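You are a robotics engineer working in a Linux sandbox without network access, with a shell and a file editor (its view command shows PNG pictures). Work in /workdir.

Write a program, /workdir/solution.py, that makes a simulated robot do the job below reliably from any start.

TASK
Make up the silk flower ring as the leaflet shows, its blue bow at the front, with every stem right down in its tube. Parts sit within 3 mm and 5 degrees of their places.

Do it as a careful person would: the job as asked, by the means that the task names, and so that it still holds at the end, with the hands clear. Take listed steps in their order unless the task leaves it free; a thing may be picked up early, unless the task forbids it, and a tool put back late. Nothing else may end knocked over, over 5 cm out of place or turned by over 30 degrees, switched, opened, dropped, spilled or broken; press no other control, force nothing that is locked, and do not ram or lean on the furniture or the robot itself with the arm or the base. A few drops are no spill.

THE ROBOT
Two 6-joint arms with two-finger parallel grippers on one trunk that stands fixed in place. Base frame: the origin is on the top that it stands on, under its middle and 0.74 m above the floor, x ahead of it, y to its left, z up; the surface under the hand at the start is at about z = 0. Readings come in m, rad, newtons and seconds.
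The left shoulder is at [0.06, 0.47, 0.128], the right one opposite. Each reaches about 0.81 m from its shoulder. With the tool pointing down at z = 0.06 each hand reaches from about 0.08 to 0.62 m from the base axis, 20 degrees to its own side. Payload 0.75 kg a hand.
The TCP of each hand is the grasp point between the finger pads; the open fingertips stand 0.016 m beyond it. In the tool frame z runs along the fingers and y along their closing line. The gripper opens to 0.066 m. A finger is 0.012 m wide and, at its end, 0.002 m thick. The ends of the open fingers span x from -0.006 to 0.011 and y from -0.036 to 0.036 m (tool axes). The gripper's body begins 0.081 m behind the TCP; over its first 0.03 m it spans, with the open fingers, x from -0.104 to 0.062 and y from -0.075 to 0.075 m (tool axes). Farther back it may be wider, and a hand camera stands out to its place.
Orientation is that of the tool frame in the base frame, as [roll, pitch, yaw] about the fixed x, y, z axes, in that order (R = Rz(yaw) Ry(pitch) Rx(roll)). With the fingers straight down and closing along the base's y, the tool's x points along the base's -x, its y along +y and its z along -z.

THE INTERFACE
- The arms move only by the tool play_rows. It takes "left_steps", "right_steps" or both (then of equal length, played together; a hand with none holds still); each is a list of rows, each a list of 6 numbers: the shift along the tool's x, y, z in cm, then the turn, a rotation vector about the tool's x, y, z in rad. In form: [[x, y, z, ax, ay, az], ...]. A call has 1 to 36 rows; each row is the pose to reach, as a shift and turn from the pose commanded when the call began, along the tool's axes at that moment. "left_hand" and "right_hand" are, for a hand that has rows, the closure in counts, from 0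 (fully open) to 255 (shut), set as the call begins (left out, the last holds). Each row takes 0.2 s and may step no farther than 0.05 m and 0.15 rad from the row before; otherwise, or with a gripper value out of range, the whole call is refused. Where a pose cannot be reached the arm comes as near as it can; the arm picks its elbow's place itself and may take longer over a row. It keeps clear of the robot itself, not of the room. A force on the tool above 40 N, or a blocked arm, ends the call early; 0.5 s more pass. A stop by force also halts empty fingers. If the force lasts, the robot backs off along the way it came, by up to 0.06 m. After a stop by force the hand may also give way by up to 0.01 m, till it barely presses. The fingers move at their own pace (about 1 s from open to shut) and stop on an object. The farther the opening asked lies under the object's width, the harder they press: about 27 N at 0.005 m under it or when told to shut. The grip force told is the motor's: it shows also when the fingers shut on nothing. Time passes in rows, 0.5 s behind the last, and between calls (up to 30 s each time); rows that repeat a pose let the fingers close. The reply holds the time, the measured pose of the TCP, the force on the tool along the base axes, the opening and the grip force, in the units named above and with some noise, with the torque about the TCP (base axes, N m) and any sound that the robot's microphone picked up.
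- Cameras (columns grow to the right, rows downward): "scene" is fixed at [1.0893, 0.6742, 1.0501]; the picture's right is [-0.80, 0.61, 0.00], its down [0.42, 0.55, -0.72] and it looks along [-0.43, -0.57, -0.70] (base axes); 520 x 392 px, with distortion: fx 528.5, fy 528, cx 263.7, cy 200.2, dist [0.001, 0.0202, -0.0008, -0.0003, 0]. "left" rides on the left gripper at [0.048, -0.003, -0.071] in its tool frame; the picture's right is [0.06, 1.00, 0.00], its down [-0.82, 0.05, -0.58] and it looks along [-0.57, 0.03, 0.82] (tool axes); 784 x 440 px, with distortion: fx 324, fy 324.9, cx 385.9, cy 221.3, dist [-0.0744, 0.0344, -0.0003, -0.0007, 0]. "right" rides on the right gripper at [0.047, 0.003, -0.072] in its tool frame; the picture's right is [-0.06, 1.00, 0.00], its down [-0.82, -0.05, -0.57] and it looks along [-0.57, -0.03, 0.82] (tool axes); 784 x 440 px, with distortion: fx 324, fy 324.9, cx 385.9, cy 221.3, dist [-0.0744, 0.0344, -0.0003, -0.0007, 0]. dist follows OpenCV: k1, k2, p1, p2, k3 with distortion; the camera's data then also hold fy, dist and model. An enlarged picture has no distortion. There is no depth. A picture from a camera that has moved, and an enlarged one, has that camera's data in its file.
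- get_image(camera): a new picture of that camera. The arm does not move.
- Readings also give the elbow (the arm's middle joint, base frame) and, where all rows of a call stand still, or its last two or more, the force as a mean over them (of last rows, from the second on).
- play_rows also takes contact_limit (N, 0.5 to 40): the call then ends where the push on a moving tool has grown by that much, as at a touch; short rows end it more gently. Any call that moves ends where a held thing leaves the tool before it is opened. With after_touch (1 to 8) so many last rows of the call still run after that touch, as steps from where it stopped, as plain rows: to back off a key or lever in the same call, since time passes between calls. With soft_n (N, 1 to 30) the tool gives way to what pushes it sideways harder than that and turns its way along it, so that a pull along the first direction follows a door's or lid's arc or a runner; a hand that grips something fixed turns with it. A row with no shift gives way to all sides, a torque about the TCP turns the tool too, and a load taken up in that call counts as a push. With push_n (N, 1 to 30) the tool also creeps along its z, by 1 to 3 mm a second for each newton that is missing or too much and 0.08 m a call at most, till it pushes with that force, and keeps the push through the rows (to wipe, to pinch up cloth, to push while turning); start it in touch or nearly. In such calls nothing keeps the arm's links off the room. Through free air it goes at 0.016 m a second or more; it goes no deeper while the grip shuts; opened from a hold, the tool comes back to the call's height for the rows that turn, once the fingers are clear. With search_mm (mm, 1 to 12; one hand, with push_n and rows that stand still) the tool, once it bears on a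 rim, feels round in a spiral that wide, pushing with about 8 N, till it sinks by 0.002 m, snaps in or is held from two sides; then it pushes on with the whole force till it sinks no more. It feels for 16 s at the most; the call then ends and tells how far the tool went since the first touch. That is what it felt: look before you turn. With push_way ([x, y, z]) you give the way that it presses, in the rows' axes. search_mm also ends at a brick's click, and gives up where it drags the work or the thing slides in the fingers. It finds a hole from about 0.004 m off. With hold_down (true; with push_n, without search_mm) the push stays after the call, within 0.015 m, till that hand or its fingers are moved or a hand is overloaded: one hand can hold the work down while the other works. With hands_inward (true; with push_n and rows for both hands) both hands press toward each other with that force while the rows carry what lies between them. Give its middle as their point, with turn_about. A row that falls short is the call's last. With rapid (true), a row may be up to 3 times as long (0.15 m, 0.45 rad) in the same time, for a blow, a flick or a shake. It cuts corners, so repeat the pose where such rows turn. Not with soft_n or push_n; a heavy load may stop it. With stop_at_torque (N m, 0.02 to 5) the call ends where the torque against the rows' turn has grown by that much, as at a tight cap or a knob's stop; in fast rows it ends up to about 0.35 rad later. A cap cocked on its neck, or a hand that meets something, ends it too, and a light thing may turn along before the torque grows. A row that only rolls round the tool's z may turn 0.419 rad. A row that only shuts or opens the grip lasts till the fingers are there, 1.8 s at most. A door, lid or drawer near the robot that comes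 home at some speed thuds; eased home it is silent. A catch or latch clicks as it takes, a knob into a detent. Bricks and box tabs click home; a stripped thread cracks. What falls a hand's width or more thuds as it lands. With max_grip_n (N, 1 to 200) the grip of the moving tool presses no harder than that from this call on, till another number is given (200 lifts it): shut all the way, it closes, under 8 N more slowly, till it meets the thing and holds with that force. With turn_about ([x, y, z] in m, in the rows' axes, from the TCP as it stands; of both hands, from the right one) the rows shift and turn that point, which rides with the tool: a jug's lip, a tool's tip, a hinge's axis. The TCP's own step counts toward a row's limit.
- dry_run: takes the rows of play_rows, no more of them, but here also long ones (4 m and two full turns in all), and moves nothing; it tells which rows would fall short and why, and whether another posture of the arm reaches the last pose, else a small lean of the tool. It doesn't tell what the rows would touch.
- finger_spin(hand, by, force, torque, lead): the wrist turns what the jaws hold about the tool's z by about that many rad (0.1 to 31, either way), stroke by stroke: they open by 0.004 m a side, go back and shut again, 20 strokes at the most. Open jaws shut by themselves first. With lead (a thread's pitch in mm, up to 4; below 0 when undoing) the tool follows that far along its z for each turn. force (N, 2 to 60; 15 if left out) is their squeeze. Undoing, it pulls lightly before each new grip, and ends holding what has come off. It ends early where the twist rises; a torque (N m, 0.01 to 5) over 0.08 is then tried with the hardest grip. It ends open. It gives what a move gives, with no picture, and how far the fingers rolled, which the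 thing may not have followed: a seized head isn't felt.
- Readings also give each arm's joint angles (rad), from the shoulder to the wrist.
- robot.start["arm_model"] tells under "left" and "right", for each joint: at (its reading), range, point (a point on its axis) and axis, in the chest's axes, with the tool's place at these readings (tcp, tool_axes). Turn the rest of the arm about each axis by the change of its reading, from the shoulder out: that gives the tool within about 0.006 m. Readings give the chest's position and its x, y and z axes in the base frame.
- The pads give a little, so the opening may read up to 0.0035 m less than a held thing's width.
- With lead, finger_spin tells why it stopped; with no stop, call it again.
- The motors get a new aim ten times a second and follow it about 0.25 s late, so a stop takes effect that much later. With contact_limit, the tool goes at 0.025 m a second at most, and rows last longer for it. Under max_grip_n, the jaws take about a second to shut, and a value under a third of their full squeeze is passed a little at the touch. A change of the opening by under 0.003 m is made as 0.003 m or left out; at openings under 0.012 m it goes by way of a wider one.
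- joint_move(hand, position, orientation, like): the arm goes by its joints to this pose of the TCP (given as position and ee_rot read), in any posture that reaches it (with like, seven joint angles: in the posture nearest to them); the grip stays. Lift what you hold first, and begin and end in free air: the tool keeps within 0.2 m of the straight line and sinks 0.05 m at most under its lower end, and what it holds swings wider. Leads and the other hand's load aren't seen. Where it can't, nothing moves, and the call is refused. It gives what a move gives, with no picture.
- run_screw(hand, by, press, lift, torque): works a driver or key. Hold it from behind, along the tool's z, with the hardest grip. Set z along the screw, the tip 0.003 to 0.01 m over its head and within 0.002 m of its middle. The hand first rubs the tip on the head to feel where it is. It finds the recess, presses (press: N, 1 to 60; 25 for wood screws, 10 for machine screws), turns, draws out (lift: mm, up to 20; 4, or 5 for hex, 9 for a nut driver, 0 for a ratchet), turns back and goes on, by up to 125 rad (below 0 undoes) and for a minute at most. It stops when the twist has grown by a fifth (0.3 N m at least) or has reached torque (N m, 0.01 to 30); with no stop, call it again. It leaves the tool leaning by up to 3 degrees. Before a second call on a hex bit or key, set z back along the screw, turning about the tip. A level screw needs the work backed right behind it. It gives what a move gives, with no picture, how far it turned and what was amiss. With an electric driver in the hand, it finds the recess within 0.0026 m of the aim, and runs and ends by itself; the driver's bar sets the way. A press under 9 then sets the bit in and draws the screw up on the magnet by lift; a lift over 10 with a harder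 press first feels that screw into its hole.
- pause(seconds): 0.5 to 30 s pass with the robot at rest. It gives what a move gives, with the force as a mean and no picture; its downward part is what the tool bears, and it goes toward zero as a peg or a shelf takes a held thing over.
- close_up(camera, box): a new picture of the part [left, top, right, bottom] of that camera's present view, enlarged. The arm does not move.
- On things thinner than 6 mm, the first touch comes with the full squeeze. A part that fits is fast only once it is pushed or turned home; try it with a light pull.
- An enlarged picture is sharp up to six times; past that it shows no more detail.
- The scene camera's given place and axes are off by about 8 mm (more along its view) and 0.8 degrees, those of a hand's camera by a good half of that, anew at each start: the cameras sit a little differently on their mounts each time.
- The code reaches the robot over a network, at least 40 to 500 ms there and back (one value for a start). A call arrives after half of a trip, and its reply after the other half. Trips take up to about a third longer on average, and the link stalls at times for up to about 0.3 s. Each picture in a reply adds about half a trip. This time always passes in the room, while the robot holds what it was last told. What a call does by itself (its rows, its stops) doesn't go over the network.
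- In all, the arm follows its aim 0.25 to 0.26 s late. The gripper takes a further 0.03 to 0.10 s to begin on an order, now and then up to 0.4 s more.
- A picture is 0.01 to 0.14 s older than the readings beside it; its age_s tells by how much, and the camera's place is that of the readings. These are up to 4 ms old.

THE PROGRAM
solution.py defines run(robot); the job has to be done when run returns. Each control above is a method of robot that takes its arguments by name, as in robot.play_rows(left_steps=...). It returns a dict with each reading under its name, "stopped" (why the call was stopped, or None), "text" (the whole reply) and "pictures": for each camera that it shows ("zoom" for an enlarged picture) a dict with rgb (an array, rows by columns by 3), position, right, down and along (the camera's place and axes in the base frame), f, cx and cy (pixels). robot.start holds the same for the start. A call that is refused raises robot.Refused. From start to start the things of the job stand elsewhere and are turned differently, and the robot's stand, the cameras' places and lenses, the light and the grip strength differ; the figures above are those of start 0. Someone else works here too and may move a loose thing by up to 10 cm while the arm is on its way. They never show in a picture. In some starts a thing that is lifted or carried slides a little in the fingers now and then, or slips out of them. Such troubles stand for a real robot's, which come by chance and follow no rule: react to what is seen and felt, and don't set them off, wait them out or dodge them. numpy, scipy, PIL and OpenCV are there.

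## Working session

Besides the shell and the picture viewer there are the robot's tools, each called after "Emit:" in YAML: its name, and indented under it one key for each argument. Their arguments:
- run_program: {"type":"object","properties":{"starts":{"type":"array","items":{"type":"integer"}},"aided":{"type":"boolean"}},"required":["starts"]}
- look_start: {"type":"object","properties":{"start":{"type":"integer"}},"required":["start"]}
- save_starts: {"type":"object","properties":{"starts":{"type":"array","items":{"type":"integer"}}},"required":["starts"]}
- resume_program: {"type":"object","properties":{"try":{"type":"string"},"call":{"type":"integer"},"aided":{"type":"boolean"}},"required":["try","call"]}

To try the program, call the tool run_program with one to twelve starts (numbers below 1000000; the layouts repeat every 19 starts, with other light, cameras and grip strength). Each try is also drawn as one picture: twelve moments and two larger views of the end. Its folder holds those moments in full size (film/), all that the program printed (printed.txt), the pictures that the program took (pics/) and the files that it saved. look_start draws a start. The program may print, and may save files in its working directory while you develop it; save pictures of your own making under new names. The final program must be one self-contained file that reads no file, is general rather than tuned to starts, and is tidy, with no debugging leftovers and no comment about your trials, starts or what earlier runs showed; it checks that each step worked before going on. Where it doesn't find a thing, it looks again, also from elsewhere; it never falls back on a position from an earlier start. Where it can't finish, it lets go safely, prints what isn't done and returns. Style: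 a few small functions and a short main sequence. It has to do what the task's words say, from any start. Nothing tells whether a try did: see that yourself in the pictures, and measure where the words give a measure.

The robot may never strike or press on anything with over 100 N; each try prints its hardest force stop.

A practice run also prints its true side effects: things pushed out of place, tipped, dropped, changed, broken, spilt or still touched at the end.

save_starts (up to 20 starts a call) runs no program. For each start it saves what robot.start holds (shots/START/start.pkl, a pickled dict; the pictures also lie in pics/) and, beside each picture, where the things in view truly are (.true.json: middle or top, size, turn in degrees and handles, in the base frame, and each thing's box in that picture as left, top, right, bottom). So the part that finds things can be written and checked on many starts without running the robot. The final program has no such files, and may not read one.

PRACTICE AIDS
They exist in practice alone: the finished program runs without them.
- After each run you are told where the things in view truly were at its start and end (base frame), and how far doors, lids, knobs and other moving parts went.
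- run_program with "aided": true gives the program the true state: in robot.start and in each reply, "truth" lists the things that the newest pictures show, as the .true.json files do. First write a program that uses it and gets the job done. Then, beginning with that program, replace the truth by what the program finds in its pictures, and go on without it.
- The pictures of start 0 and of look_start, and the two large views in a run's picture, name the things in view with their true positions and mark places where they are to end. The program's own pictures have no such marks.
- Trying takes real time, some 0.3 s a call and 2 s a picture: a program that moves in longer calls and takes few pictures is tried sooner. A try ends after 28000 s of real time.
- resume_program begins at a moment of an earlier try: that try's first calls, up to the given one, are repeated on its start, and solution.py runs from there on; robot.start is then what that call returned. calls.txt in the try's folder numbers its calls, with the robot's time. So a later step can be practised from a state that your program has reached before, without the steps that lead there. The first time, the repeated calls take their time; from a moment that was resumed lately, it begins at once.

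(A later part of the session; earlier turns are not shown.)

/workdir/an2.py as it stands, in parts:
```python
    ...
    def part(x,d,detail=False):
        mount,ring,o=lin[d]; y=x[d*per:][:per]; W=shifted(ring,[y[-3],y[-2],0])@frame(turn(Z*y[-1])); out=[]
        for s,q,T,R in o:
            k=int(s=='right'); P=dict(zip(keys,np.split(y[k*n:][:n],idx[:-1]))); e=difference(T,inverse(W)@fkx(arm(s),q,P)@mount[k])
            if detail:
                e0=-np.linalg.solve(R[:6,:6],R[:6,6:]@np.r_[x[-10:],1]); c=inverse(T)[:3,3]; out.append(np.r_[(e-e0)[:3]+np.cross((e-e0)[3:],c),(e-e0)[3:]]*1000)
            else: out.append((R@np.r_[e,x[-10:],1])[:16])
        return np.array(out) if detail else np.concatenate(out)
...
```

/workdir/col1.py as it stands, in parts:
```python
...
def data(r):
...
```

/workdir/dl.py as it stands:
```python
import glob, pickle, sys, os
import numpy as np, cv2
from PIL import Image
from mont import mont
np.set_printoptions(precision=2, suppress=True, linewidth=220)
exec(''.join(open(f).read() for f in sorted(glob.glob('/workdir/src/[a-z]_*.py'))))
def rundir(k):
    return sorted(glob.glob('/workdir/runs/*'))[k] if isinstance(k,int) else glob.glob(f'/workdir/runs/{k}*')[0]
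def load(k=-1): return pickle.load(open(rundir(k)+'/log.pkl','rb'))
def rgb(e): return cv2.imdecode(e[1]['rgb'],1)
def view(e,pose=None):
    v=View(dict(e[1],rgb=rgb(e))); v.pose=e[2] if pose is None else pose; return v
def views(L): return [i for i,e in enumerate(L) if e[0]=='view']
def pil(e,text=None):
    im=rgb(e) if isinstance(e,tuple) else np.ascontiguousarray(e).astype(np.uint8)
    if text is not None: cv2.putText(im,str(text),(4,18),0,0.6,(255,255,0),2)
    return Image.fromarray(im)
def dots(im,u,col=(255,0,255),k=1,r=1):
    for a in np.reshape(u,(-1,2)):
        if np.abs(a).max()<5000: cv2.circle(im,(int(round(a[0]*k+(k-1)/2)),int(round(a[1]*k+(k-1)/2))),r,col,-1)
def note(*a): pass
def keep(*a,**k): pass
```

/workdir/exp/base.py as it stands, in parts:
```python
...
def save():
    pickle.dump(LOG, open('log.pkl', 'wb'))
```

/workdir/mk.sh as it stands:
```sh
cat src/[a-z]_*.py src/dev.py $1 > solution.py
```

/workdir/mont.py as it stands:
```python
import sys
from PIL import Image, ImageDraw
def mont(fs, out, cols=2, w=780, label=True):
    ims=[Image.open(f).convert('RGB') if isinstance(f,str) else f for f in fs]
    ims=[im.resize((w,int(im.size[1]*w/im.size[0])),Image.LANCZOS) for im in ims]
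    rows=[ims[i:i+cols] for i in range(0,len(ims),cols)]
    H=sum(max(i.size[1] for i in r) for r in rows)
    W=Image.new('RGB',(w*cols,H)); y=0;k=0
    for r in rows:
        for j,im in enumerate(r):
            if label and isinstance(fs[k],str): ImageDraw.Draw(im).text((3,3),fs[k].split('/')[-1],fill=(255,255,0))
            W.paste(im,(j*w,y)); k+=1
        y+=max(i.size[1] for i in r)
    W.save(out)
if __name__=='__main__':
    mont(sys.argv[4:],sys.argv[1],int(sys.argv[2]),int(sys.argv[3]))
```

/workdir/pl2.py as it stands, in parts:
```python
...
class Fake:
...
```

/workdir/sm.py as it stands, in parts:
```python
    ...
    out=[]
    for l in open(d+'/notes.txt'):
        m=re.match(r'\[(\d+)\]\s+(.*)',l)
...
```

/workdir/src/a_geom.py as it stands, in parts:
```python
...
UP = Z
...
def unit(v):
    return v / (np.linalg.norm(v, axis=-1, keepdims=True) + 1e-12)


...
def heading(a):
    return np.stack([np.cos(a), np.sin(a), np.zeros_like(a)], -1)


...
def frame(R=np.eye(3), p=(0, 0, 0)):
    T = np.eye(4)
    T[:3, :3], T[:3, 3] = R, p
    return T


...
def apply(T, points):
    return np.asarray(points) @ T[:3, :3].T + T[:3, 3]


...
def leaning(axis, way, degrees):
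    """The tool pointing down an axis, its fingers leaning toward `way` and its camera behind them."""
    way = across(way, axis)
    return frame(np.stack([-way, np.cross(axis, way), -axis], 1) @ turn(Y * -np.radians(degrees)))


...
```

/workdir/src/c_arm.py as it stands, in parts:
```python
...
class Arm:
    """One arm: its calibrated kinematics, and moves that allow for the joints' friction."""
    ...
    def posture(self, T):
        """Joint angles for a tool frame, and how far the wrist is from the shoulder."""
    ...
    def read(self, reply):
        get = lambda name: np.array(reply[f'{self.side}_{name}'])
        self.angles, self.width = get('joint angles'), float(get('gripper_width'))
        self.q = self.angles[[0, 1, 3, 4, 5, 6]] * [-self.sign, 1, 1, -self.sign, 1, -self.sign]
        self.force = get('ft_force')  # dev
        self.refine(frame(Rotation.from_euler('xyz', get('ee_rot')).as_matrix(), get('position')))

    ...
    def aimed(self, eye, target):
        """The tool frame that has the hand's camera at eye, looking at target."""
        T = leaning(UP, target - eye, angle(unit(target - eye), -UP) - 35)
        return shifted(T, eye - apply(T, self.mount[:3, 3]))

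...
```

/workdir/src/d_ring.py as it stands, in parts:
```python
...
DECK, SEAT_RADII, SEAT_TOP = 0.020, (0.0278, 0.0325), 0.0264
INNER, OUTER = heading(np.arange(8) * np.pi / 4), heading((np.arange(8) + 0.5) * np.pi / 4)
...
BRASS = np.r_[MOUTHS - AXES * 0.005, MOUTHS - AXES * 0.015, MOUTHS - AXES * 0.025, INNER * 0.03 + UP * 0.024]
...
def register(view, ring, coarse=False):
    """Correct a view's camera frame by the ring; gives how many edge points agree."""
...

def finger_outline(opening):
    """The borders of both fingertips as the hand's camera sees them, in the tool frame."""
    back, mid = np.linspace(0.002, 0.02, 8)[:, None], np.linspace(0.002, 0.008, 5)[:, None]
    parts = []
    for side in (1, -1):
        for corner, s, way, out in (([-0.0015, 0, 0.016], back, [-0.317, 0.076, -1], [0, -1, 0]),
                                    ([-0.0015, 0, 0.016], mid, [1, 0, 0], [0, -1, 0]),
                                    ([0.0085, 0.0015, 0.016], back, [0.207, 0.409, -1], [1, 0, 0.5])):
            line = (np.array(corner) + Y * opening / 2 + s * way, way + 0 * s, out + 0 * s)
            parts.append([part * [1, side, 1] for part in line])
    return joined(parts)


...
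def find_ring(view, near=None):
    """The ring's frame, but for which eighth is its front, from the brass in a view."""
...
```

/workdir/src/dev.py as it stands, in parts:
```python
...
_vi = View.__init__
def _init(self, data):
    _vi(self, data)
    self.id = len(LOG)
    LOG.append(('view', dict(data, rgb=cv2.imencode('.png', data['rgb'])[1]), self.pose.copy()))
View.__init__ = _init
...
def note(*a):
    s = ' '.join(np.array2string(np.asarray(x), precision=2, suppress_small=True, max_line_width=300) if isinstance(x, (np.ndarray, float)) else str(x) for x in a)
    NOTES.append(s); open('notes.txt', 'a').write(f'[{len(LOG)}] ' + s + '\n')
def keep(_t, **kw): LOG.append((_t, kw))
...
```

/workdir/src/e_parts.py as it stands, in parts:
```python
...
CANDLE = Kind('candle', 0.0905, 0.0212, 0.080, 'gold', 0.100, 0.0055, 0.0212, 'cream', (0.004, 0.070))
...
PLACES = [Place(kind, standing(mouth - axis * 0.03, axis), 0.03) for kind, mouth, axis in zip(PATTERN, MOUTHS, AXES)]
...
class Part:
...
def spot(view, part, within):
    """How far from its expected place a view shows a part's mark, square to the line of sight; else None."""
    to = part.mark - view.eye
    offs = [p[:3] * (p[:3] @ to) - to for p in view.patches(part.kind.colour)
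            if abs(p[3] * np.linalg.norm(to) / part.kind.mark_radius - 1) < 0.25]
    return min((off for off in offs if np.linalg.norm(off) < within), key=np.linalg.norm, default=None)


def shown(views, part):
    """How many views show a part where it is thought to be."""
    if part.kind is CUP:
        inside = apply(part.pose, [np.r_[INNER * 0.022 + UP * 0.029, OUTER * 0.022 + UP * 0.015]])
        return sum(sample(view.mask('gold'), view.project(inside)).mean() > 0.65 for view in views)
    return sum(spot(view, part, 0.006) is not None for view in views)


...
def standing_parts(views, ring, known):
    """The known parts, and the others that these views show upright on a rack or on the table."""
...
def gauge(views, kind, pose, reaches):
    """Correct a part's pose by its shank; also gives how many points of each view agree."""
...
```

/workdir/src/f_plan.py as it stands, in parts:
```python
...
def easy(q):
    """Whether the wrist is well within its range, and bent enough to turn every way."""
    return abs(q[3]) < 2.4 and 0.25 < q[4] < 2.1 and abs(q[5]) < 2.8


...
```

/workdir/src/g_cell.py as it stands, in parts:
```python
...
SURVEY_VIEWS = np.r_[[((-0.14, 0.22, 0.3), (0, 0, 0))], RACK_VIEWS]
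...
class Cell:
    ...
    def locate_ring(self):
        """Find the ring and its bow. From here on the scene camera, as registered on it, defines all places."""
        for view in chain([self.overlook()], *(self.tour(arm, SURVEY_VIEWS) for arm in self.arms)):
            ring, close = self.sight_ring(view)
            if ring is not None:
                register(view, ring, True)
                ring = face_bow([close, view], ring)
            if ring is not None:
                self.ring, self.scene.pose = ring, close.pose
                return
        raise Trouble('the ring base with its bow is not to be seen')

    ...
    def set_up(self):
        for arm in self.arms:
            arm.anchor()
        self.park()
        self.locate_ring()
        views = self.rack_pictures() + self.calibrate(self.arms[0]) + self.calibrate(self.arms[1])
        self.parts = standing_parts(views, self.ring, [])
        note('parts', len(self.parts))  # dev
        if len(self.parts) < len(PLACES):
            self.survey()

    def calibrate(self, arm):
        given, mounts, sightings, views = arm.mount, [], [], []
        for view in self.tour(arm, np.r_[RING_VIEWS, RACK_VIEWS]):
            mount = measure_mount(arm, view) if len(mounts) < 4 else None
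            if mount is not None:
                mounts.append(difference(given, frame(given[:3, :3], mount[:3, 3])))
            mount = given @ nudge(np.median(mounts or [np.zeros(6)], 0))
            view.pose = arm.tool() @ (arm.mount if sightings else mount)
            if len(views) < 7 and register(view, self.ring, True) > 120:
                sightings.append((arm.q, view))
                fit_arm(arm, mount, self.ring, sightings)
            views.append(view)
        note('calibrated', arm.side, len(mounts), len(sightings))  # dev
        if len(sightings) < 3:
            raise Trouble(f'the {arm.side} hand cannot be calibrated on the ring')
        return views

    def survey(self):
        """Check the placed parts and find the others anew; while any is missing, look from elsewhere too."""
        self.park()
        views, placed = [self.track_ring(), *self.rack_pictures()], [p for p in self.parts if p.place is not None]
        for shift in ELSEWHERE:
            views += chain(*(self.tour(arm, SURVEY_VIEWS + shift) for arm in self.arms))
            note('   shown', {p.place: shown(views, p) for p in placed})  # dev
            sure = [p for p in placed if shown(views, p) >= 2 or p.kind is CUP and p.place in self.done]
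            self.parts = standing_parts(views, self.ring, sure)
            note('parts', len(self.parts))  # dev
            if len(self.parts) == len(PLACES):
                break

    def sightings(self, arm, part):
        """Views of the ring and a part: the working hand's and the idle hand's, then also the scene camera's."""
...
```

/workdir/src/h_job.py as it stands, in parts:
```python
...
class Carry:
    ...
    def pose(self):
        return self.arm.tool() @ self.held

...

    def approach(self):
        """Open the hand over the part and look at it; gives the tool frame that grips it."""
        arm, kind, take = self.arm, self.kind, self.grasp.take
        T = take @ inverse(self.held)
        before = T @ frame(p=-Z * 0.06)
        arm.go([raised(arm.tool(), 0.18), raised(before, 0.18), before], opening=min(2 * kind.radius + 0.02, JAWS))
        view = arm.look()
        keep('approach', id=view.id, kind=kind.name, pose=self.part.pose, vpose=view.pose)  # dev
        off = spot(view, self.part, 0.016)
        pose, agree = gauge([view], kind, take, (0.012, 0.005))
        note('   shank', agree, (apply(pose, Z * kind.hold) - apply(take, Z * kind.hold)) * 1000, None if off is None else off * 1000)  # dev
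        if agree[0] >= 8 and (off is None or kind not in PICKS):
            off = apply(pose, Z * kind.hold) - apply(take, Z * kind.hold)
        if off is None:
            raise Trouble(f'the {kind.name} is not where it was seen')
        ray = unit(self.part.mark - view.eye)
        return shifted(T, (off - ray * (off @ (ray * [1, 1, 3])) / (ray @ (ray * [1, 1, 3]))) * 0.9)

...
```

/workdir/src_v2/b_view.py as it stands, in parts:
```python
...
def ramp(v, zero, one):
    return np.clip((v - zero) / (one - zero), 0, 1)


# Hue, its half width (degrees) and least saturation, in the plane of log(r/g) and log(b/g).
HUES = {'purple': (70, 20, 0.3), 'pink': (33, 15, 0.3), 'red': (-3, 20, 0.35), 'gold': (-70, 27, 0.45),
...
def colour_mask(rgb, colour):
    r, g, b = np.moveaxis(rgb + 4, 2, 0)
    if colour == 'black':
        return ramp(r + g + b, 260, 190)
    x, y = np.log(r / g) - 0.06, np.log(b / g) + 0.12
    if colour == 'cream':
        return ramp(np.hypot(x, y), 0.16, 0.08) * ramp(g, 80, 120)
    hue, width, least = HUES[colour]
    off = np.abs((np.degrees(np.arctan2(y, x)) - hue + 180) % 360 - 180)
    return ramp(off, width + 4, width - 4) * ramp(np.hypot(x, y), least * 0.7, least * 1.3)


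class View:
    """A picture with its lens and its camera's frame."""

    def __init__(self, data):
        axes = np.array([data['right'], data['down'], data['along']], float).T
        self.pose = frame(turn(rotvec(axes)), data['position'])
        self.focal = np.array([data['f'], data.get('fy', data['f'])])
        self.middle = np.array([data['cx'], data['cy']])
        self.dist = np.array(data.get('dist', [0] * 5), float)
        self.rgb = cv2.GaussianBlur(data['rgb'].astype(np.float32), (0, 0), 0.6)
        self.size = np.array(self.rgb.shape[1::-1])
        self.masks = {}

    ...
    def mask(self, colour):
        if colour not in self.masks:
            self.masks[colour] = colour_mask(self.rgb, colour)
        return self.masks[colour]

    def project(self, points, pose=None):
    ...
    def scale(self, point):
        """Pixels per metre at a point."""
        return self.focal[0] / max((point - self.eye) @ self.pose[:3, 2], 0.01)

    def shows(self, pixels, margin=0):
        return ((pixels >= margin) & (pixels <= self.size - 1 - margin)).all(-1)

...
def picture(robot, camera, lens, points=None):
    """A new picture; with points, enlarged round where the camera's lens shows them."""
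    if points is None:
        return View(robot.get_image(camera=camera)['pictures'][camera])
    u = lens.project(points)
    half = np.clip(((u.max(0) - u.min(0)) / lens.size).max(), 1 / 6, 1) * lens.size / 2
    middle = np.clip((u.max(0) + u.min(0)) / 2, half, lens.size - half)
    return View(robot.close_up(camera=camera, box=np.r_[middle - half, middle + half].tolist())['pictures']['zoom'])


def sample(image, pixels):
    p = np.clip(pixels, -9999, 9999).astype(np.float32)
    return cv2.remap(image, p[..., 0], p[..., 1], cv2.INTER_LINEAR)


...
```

```bash
cd /workdir; python3 - <<'E'
def sub(f,a,b,n=1):
    s=open(f).read(); assert s.count(a)>=1,(f,a); open(f,'w').write(s.replace(a,b,n))
f='src/b_view.py'
sub(f,"""    x, y = np.log(r / g) - 0.06, np.log(b / g) + 0.12
    if colour == 'cream':
        return ramp(np.hypot(x, y), 0.16, 0.08) * ramp(g, 80, 120)
""","""    x, y = np.log(r / g), np.log(b / g)
    if colour == 'cream':
        return ramp(np.hypot(x - 0.04, y + 0.07), 0.14, 0.07) * ramp(g, 70, 110)
""")
sub(f,'''    """A picture with its lens and its camera's frame."""

    def __init__(self, data):''','''    """A picture, balanced by what its camera makes of white, with its lens and its camera's frame."""

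    def __init__(self, data, white=(186, 175, 155)):''')
sub(f,"""        self.rgb = cv2.GaussianBlur(data['rgb'].astype(np.float32), (0, 0), 0.6)
""","""        self.white = np.float32(white)
        self.rgb = cv2.GaussianBlur(data['rgb'] * (WHITE / self.white), (0, 0), 0.6)
""")
sub(f,"# Hue, its half","WHITE = 175\n# Hue, its half")
sub(f,"['pictures'][camera])","['pictures'][camera], lens.white)")
sub(f,"""    return View(robot.close_up(camera=camera, box=np.r_[middle - half, middle + half].tolist())['pictures']['zoom'])""",
"""    box = np.r_[middle - half, middle + half].tolist()
    return View(robot.close_up(camera=camera, box=box)['pictures']['zoom'], lens.white)""")
f='src/d_ring.py'
sub(f,'''def finger_outline''','''def deck_white(view, ring):
    """What a view's camera makes of the ring's white deck."""
    deck = [heading(np.arange(48) * np.pi / 24) * r + UP * DECK for r in (0.04, 0.048, 0.056, 0.09, 0.118)]
    colours = sample(view.rgb, view.project(apply(ring, deck))).reshape(-1, 3)
    return np.median(colours[colours.sum(1) >= np.percentile(colours.sum(1), 60)], 0) * view.white / WHITE


def finger_outline''')
f='src/g_cell.py'
sub(f,"self.ring, self.scene.pose = ring, close.pose","self.ring, self.scene.pose, self.scene.white = ring, close.pose, deck_white(close, ring)")
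sub(f,"""                sightings.append((arm.q, view))
""","""                sightings.append((arm.q, view))
                arm.lens.white = deck_white(sightings[0][1], self.ring)
""")
sub(f,"        self.parts = standing_parts(views, self.ring, [])\n","        keep('setup', ring=self.ring, ids=[v.id for v in views], poses=[v.pose for v in views])  # dev\n        self.parts = standing_parts(views, self.ring, [])\n")
sub(f,"            note('   shown'","            keep('survey', ring=self.ring, ids=[v.id for v in views], poses=[v.pose for v in views], placed=[p.place for p in placed])  # dev\n            note('   shown'")
f='src/dev.py'
sub(f,"def _init(self, data):\n    _vi(self, data)","def _init(self, data, *a):\n    _vi(self, data, *a)")
sub(f,"self.pose.copy()))","self.pose.copy(), self.white))")
sub('dl.py',"v=View(dict(e[1],rgb=rgb(e))); v.pose","v=View(dict(e[1],rgb=rgb(e)),*e[3:4]); v.pose")
E
cat > rp.py <<'E'
from dl import *
class Run:
    """replay helper for logs without whites"""
    def __init__(s,r):
        s.L=L=load(r); s.name=r; s.looks=[(i,e[1]) for i,e in enumerate(L) if e[0]=='look']
        s.side={l['id']:l['side'] for i,l in s.looks}; s.pose={l['id']:l['pose'] for i,l in s.looks}
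        sc=[l['id'] for i,l in s.looks if l['side']=='scene']
        full,close=view(L[sc[0]]),view(L[sc[1]]); ring=find_ring(close,find_ring(full)); s.ring=ring
        s.white={'scene':deck_white(view(L[sc[1]],s.pose[sc[2]]),ring)}
        for side in ('left','right'):
            i=[l['id'] for _,l in s.looks if l['side']==side][1]; v=view(L[i],s.pose[i]); register(v,ring,True); s.white[side]=deck_white(v,ring)
    def v(s,i,pose=None):
        e=s.L[i]; v=View(dict(e[1],rgb=rgb(e)),s.white[s.side[i]]); v.pose=s.pose[i] if pose is None else pose; v.id=i; return v
    def between(s,a,b): return [s.v(l['id']) for i,l in s.looks if a<=i<b]
E
cat > t14.py <<'E'
from rp import *
for r,spans in (('014_start1008',[(945,988)]),('014_start4002',[(993,1036)]),('014_start5004',[(981,1024)]),('014_start6005',[]),('014_start2012',[]),('014_start3010',[]))[int(sys.argv[1])::2]:
    R=Run(r); n=len(R.L); print(r,R.white)
    V=R.between(14,84)
    for v in V:
        if R.side[v.id]!='scene' and v.size[0]>0: register(v,R.ring,True) if v.shows(v.project(apply(R.ring,BRASS))).mean()>0.8 else 0
    P=standing_parts(V,R.ring,[]); print('  setup',len(V),len(P),[shown(V,p) for p in P])
    txt=open(rundir(r)+'/notes.txt').read().split('\n')
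    last=[int(l[1:l.index(']')]) for l in txt if 'shown' in l]
    for a,b in spans+[(last[-1]-43,last[-1])]:
        V=R.between(a,b); print('  ',a,len(V),[int(shown(V,Part(p.kind,R.ring@p.seat))) for p in PLACES],[p.kind.name[:3] for p in standing_parts(V,R.ring,[])])
    g=[e[1] for e in R.L if e[0]=='gauge' and e[1]['kind']=='candle'][:4]
    print('  candle',[gauge([R.v(i,T) for i,T in zip(e['ids'],e['poses'])],CANDLE,e['pose'],(0.03,0.006))[1] for e in g])
    for e in [e[1] for e in R.L if e[0]=='approach' and e[1]['kind']=='candle'][:2]:
        v=R.v(e['id']); print('  app',gauge([v],CANDLE,e['pose'],(0.012,0.005))[1],spot(v,Part(CANDLE,e['pose']),0.016))
E
(python3 t14.py 0 > o1.txt 2>&1 &); python3 t14.py 1 > o2.txt 2>&1; sleep 5; cat o1.txt o2.txt | sed 's/np.int64//g; s/, dtype=float32//g'
```

```text
014_start1008 {'scene': array([172.77, 155.24, 131.03]), 'left': array([169.78, 156.16, 135.89]), 'right': array([163.91, 149.68, 127.08])}
  setup 18 17 [6, 4, 11, 9, 8, 7, 8, 4, 12, 10, 9, 6, 5, 4, 4, 2, (14)]
   945 11 [3, 7, 5, 7, 6, 8, 7, 7, 8, 3, 7, 0, 0, 0, 7, 1, 1, 0] ['ber', 'euc']
   1656 11 [1, 6, 4, 7, 2, 7, 6, 8, 8, 3, 5, 0, 0, 0, 10, 2, 1, 0] ['ber', 'can']
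  candle []
014_start5004 {'scene': array([221.28, 203.79, 181.49]), 'left': array([217.96, 196.02, 167.97]), 'right': array([230.19, 213.18, 187.96])}
  setup 18 18 [5, 3, 11, 8, 7, 6, 7, 6, 10, 10, 8, 5, 6, 5, 3, 2, (14), 4]
   981 11 [3, 8, 6, 7, 4, 8, 8, 8, 7, 4, 8, 2, 6, 6, 7, 2, 0, 0] ['can']
   1353 11 [3, 8, 5, 7, 4, 8, 6, 8, 7, 4, 8, 2, 6, 6, 7, 2, 0, 8] []
  candle [[24, 23], [23, 23, 15], [24, 22], [24, 11]]
  app [23] None
  app [25] None
014_start2012 {'scene': array([189.1 , 189.54, 176.77]), 'left': array([189.14, 187.87, 173.93]), 'right': array([240.2 , 243.44, 225.15])}
  setup 18 18 [6, 4, 13, 10, 8, 6, 11, 4, 12, 10, 9, 5, 8, 7, 4, 3, (14), 5]
   1056 11 [4, 8, 7, 8, 3, 7, 5, 8, 7, 5, 7, 2, 5, 5, 8, 4, 0, 7] []
  candle [[18, 9], [22, 22], [20, 11]]
  app [22] [-0. -0. -0.]
014_start4002 {'scene': array([189.06, 175.23, 149.97]), 'left': array([220.35, 204.35, 172.06]), 'right': array([195.77, 174.81, 144.46])}
  setup 18 18 [4, 4, 11, 9, 9, 6, 9, 4, 10, 9, 6, 4, 8, 7, 4, 3, (14), 5]
   993 11 [2, 8, 5, 8, 4, 8, 7, 7, 7, 4, 7, 3, 3, 5, 8, 5, 1, 0] ['can']
   1599 11 [2, 8, 5, 8, 4, 8, 7, 7, 7, 4, 7, 3, 3, 5, 8, 5, 1, 0] ['can']
  candle [[25, 24], [25, 24, 20], [25, 22], [25, 22, 19]]
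  app [24] [-0. -0. -0.]
  app [25] [-0. -0.  0.]
014_start6005 {'scene': array([159.22, 151.02, 134.81]), 'left': array([169.65, 158.32, 143.85]), 'right': array([170.84, 159.52, 144.5 ])}
  setup 18 18 [5, 5, 11, 10, 10, 8, 9, 4, 12, 10, 8, 6, 6, 5, 4, 3, (14), 4]
   1101 11 [1, 7, 2, 3, 1, 5, 5, 8, 9, 4, 5, 1, 4, 5, 8, 3, 0, 8] []
  candle [[25, 17], [23, 22], [21, 15], [25, 25]]
  app [25] [-0.  0. -0.]
014_start3010 {'scene': array([155.66, 141.59, 123.78]), 'left': array([145.69, 144.99, 132.75]), 'right': array([181.03, 166.4 , 148.1 ])}
  setup 18 18 [5, 4, 12, 10, 8, 7, 9, 4, 12, 11, 8, 8, 8, 6, 5, 2, (14), 10]
   951 11 [4, 8, 6, 8, 5, 7, 5, 8, 8, 4, 9, 4, 4, 4, 7, 4, 0, 7] []
  candle [[24, 25], [24, 22], [23, 12]]
  app [22] [-0.  0. -0.]
```

```bash
cd /workdir; cat > t15.py <<'E'
from rp import *
R=Run('014_start1008'); V=R.between(14,52)+R.between(945,972)
c=[p for p in standing_parts(R.between(1656,1699),R.ring,[]) if p.kind is CANDLE][0]; print(c.pose[:3,3])
ims=[]
for v in V:
    u=v.project(c.mark)
    if v.shows(u):
        w=int(v.scale(c.mark)*0.045); M=np.float32([[80/w,0,80-u[0]*80/w],[0,80/w,80-u[1]*80/w]])
        a=cv2.warpAffine(v.rgb,M,(160,160)); m=cv2.warpAffine(v.mask('gold'),M,(160,160))
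        o=spot(v,c,0.01)
        ims.append(np.vstack([np.array(pil(np.clip(a,0,255),f'{v.id}'+('ok' if o is not None else ''))),np.repeat(m[...,None]*255,3,2).astype(np.uint8)]))
ims+= [ims[0]*0]*(-len(ims)%9)
Image.fromarray(np.vstack([np.hstack(ims[k:k+9]) for k in range(0,len(ims),9)])).save('v/m.png')
E
python3 t15.py
```

```text
[0.35 0.21 0.01]
```

View /workdir/v/m.png

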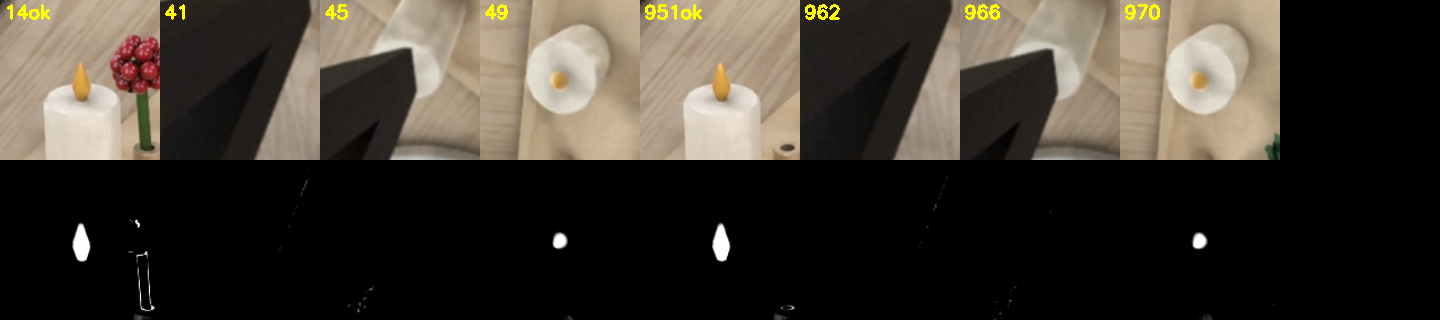

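```bash
cd /workdir; cat > t16.py <<'E'
from rp import *
from pl2 import Fake
R=Run('014_start3010'); v0=R.v(49)
blk=cv2.dilate(cv2.morphologyEx((np.maximum(v0.mask('black'),R.v(45).mask('black'))>0.5).astype(np.uint8),cv2.MORPH_OPEN,np.ones((7,7))),np.ones((21,21))).astype(np.float32)
blk[300:]=1
arm=Arm(Fake(0),'left'); lens=arm.lens
rings=[np.array(r) for r in ((0.44,-0.06,0),(0.5,-0.05,0),(0.48,-0.07,0),(0.47,0.03,0),(0.47,0.06,0))]
G=np.array(list(product(np.arange(0.28,0.63,0.03),np.arange(0.10,0.50,0.03),(0.09,0.02))))
core=(G[:,0]>0.32)&(G[:,0]<0.59)&(G[:,1]>0.14)&(G[:,1]<0.45)
def cover(eye,tg):
    out=[]
    for r in rings:
        T=arm.aimed(r+eye,r+tg); q,far=arm.posture(T)
        if not(0.25<far<0.58 and easy(q)): return None
        u=lens.project(G,T@arm.mount); out.append(lens.shows(u,14)&(sample(blk,u[None])[0]<0.5)&(np.linalg.norm(G-r-eye,axis=1)<0.5))
    return np.array(out)
def score(C): n=np.sum(C,0); return (np.minimum(n,3)**0.5*np.where(core,3,1)).mean()
def rep(C): n=np.sum(C,0); return [round((n[:,core]>=k).mean(),2) for k in (1,2,3)],[round((n>=k).mean(),2) for k in (1,2,3)]
print('now',rep([c for c in (cover(*s) for s in SURVEY_VIEWS) if c is not None]),[cover(*s) is not None for s in SURVEY_VIEWS])
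cands=[]
for ex,ey,ez,a,d in product((-0.22,-0.16,-0.1,-0.04,0.02),(0.26,0.32,0.38,0.44,0.5),(0.3,0.35),np.radians(np.arange(-100,61,20)),(0.2,0.3,0.4)):
    eye=np.array([ex,ey,ez]); tg=(eye+heading(a)*d)*[1,1,0]; c=cover(eye,tg)
    if c is not None: cands.append((eye,tg,c))
print(len(cands)); sel=[]
def apart(c,S): return all(np.linalg.norm(c[0]-s[0])>0.11 for s in S)
for it in range(12):
    if len(sel)==4: sel.pop(0)
    sel.append(max((c for c in cands if apart(c,sel)),key=lambda c:score([s[2] for s in sel]+[c[2]])))
    if it in(2,3,11): print(rep([s[2] for s in sel]),[(s[0],s[1]) for s in sel])
E
cat > t17.py <<'E'
from rp import *
def cov(view,part):
    R=leaning(unit(view.eye-part.mark),view.pose[:3,0],0)[:3,:3]
    u=view.project(part.mark+np.r_[INNER*0.7,OUTER*0.35]@R.T*part.kind.mark_radius)
    return sample(view.mask(part.kind.colour),u[None]).mean() if view.shows(u).all() else np.nan
for r,spans in (('014_start1008',[(945,988)]),('014_start4002',[(993,1036)]),('014_start5004',[(1353,1396)]),('014_start6005',[(1101,1144)]),('014_start2012',[(89,132),(1056,1099)])):
    R=Run(r)
    for a,b in spans:
        V=R.between(a,b); C=np.array([[cov(v,Part(p.kind,R.ring@p.seat)) for v in V] for p in PLACES])
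        print(r,a,(np.nanpercentile(C,75,axis=1)*100).astype(int))
    D=[e[1] for e in R.L if e[0]=='look']
E
(python3 t16.py > o1.txt 2>&1 &); python3 t17.py; sleep 20; cat o1.txt | sed 's/np.float64//g;s/array//g'
```

```text
014_start1008 945 [ 79  99  82 100  87 100  89  96  97  89  94   0   0   0  96  56  76   4]
014_start4002 993 [ 83  99  90 100  98  99  88  99  99  86  94  90  92 100  94  76  63  13]
014_start5004 1353 [ 86  99  96 100  97 100  93 100  95  99  99  71  93  99  97  69  42  91]
014_start6005 1101 [ 66  99  74  96  60  99  79  96  94  99  89  33  85 100  99  69  37  91]
014_start2012 89 [ 0  0  0  0 20  0  0  0  0  0  0  0  0  0  0  0 21  0]
014_start2012 1056 [ 75 100  96 100  86 100  88 100  98  97  99  71  92  99  93  78  38  88]
now ([(0.91), (0.56), (0.23)], [(0.81), (0.4), (0.15)]) [True, True, True, True]
1066
([(0.94), (0.54), (0.12)], [(0.85), (0.39), (0.07)]) [(([-0.16,  0.44,  0.35]), ([0.15, 0.18, 0.  ])), (([-0.16,  0.26,  0.35]), ([0.22, 0.4 , 0.  ])), (([-0.04,  0.5 ,  0.35]), ([-0.11,  0.11,  0.  ]))]
([(0.97), (0.67), (0.3)], [(0.89), (0.52), (0.2)]) [(([-0.16,  0.44,  0.35]), ([0.15, 0.18, 0.  ])), (([-0.16,  0.26,  0.35]), ([0.22, 0.4 , 0.  ])), (([-0.04,  0.5 ,  0.35]), ([-0.11,  0.11,  0.  ])), (([-0.04,  0.38,  0.35]), ([0.19, 0.19, 0.  ]))]
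([(0.97), (0.67), (0.3)], [(0.89), (0.52), (0.2)]) [(([-0.16,  0.44,  0.35]), ([0.15, 0.18, 0.  ])), (([-0.16,  0.26,  0.35]), ([0.22, 0.4 , 0.  ])), (([-0.04,  0.5 ,  0.35]), ([-0.11,  0.11,  0.  ])), (([-0.04,  0.38,  0.35]), ([0.19, 0.19, 0.  ]))]
```

```bash
cd /workdir; grep -h " full " runs/014*/notes.txt | python3 -c "
import sys,re,numpy as np
a=np.array([re.findall(r'\[([^\]]*)\]',l)[1].split() for l in sys.stdin],float); print(a.mean(0).round(1),a.min(0).round(1),a.max(0).round(1))"
cat > t18.py <<'E'
from rp import *
ims=[]
for r in ('014_start1008','014_start4002','014_start5004','014_start3010','013_start2','013_start6'):
    R=Run(r); i=[l['id'] for _,l in R.looks if l['side']=='scene']; v=R.v(i[0],R.pose[i[2]]); k=2
    im=cv2.resize(np.clip(v.rgb,0,255).astype(np.uint8),None,fx=k,fy=k,interpolation=cv2.INTER_CUBIC)
    x0=min(R.ring[0,3]-0.15,0.29)
    for z,c in ((0,(255,0,255)),(0.2,(0,255,0)),(0.27,(255,0,0))):
        dots(im,v.project([(x0-0.6*z,y,z) for y in np.linspace(-0.295,0.185,25)]),c,k,2)
    c=(v.project([0.25,-0.05,0.13])*k).astype(int); x,y=np.clip(c[0]-260,0,520),np.clip(c[1]-210,0,364); ims.append(np.array(pil(im[y:y+420,x:x+520],f'{r} {R.ring[:2,3]}')))
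Image.fromarray(np.vstack([np.hstack(ims[:3]),np.hstack(ims[3:])])).save('v/m.png')
E
python3 t18.py
```

```text
[ 1.4  0.1  0.4 -0.2 -6.6  0.2] [ -1.5  -2.5  -2.3  -9.7 -13.7  -6.3] [4.7 3.  4.1 7.5 1.5 9.6]
```

View /workdir/v/m.png

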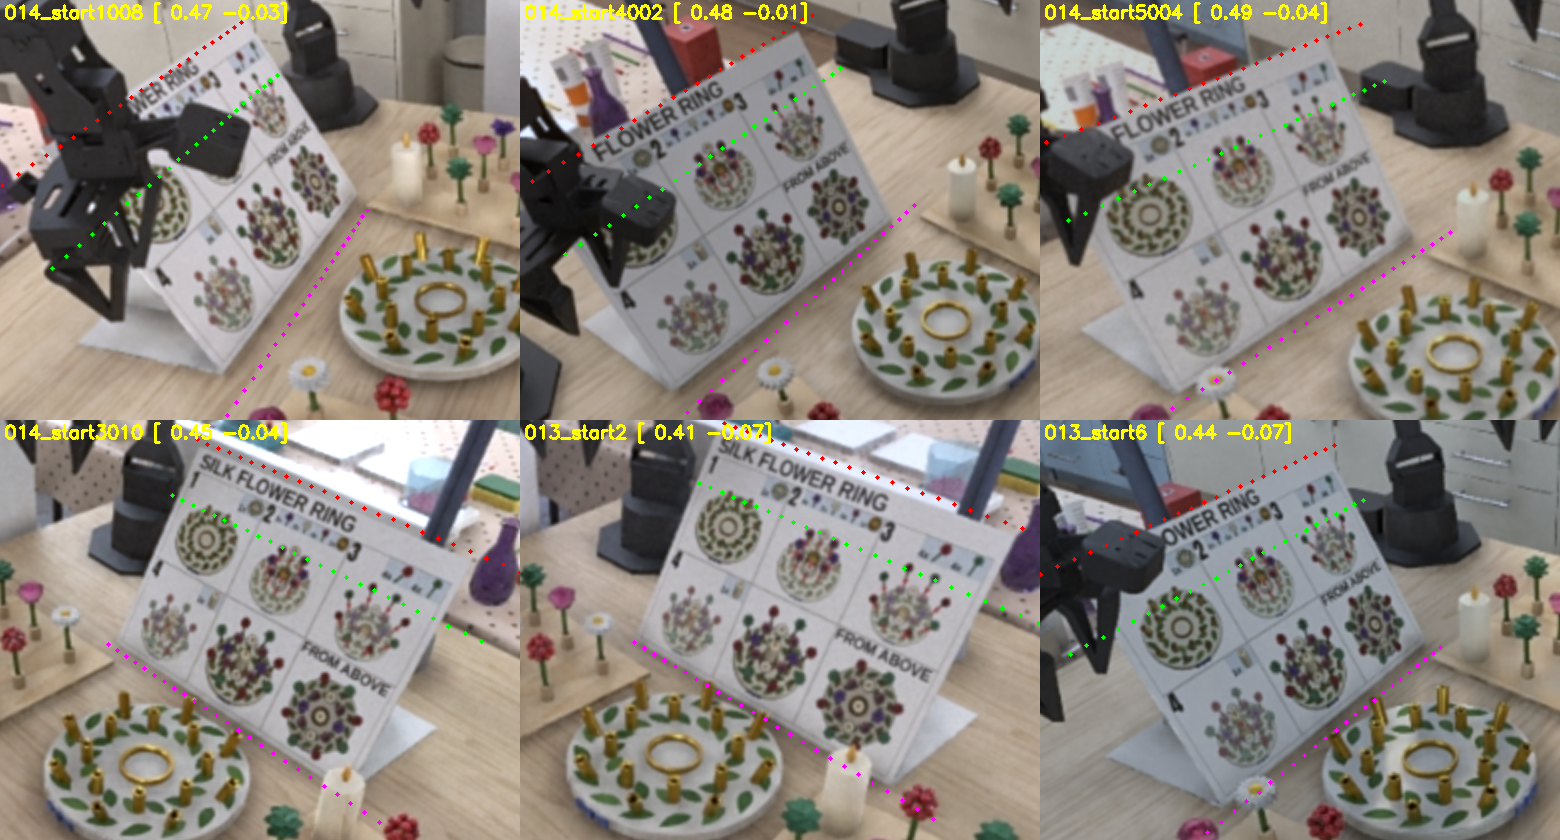

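```bash
cd /workdir; python3 - <<'E'
from dl import *
L=load('014_start4002')
for i,e in enumerate(L[1316:1326],1316):
    if e[0]=='call':
        r=e[4]; print(i,e[1],e[2],r.get('t'),len(e[3].get('left_steps',[])),np.round(r.get('left_position',[0]),4),r.get('left_gripper_width'),r.get('left_gripper_force'),r.get('left_ft_force'))
        if r.get('stopped'): print(r['text'][:900]); print(np.array(e[3]['left_steps']))
import re
for r in sorted(glob.glob('runs/01[234]_*')):
    L=pickle.load(open(r+'/log.pkl','rb')); S=[]
    for i,e in enumerate(L):
        if e[0]=='call':
            m=re.search(r'(?i)(sound|heard|microphone)[^\n]*',e[4].get('text',''))
            if m and 'none' not in m.group(0).lower(): S.append((i,m.group(0)[:60]))
    print(r,S[:6])
E
```

```text
1318 640 play_rows 978.5 8 [0.36 0.17 0.09] 0.0629 0.0 [-4.2, 3.8, 0.9]
1319 641 play_rows 980.1 5 [0.36 0.17 0.09] 0.0629 0.1 [-3.3, 4.0, -0.6]
1320 642 play_rows 983.4 7 [0.36 0.17 0.09] 0.0418 8.4 [-2.6, 3.8, -0.1]
1321 643 play_rows 985.9 8 [0.36 0.17 0.13] 0.0199 0.1 [0.0, -0.8, -0.6]
t: 985.9
left_position: [0.3605, 0.1726, 0.1315]
left_ee_rot: [-3.062, 0.506, 2.543]
left_ft_force: [0.0, -0.8, -0.6]
left_wrist_torque: [-0.03, -0.06, -0.04]
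left_gripper_width: 0.0199
left_gripper_force: 0.1
left_joint angles: [0.785, -0.026, 0.0, 2.021, -0.017, 0.635, 0.176]
left_elbow: [0.0971, 0.4329, 0.4288]
right_position: [0.3338, -0.3238, 0.2498]
right_ee_rot: [3.107, 0.504, -2.091]
right_ft_force: [1.3, 0.7, 0.7]
right_wrist_torque: [-0.07, 0.01, 0.0]
right_gripper_width: 0.0659
right_gripper_force: 0.0
right_joint angles: [0.25, -0.394, 0.0, 1.976, 0.403, 1.246, -0.881]
right_elbow: [0.001, -0.485, 0.4279]
left joints allow a turn about the tool's z of: [3.142, -2.793]
chest position: [-0.0, 0.0001, 0.1279]
chest axes: [[1.0, 0.0, 0.0], [0.0, 1.0, 0.0], [0.0, 0.0, 1.0]]
stopped in row 6 (left hand): the held thing left the tool; the commanded pose is now the measured one
[[-1.02 -0.1  -1.62  0.   -0.02  0.  ]
 [-1.43 -0.19 -2.41  0.01 -0.02  0.  ]
 [-1.83 -0.28 -3.19  0.01 -0.02  0.  ]
 [-2.08 -0.33 -3.66  0.01 -0.02  0.  ]
 [-2.21 -0.29 -3.89  0.01 -0.02  0.  ]
 [-2.25 -0.3  -3.97  0.01 -0.02  0.  ]
 [-2.25 -0.3  -3.97  0.01 -0.02  0.  ]
 [-2.25 -0.3  -3.97  0.01 -0.02  0.  ]]
1322 644 joint_move 986.8 0 [0.36 0.18 0.14] 0.0084 0.1 [0.5, -0.5, -4.3]
1323 645 play_rows 988.7 4 [0.36 0.18 0.14] 0.0522 0.1 [1.7, -0.6, -2.9]
1324 646 play_rows 990.9 8 [0.34 0.19 0.19] 0.0522 0.0 [0.1, -1.0, -3.1]
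1325 647 play_rows 993.9 12 [0.29 0.35 0.26] 0.0659 0.0 [0.5, -1.0, -3.5]
runs/012_start0 []
runs/012_start10 []
runs/012_start5 []
runs/012_start9 []
runs/013_start1 []
runs/013_start11 []
runs/013_start12 []
runs/013_start2 []
runs/013_start3 []
runs/013_start4 []
runs/013_start5 []
runs/013_start6 []
runs/013_start7 []
runs/013_start8 []
runs/014_start1008 []
runs/014_start2012 []
runs/014_start3010 []
runs/014_start4002 []
runs/014_start5004 []
runs/014_start6005 []
```

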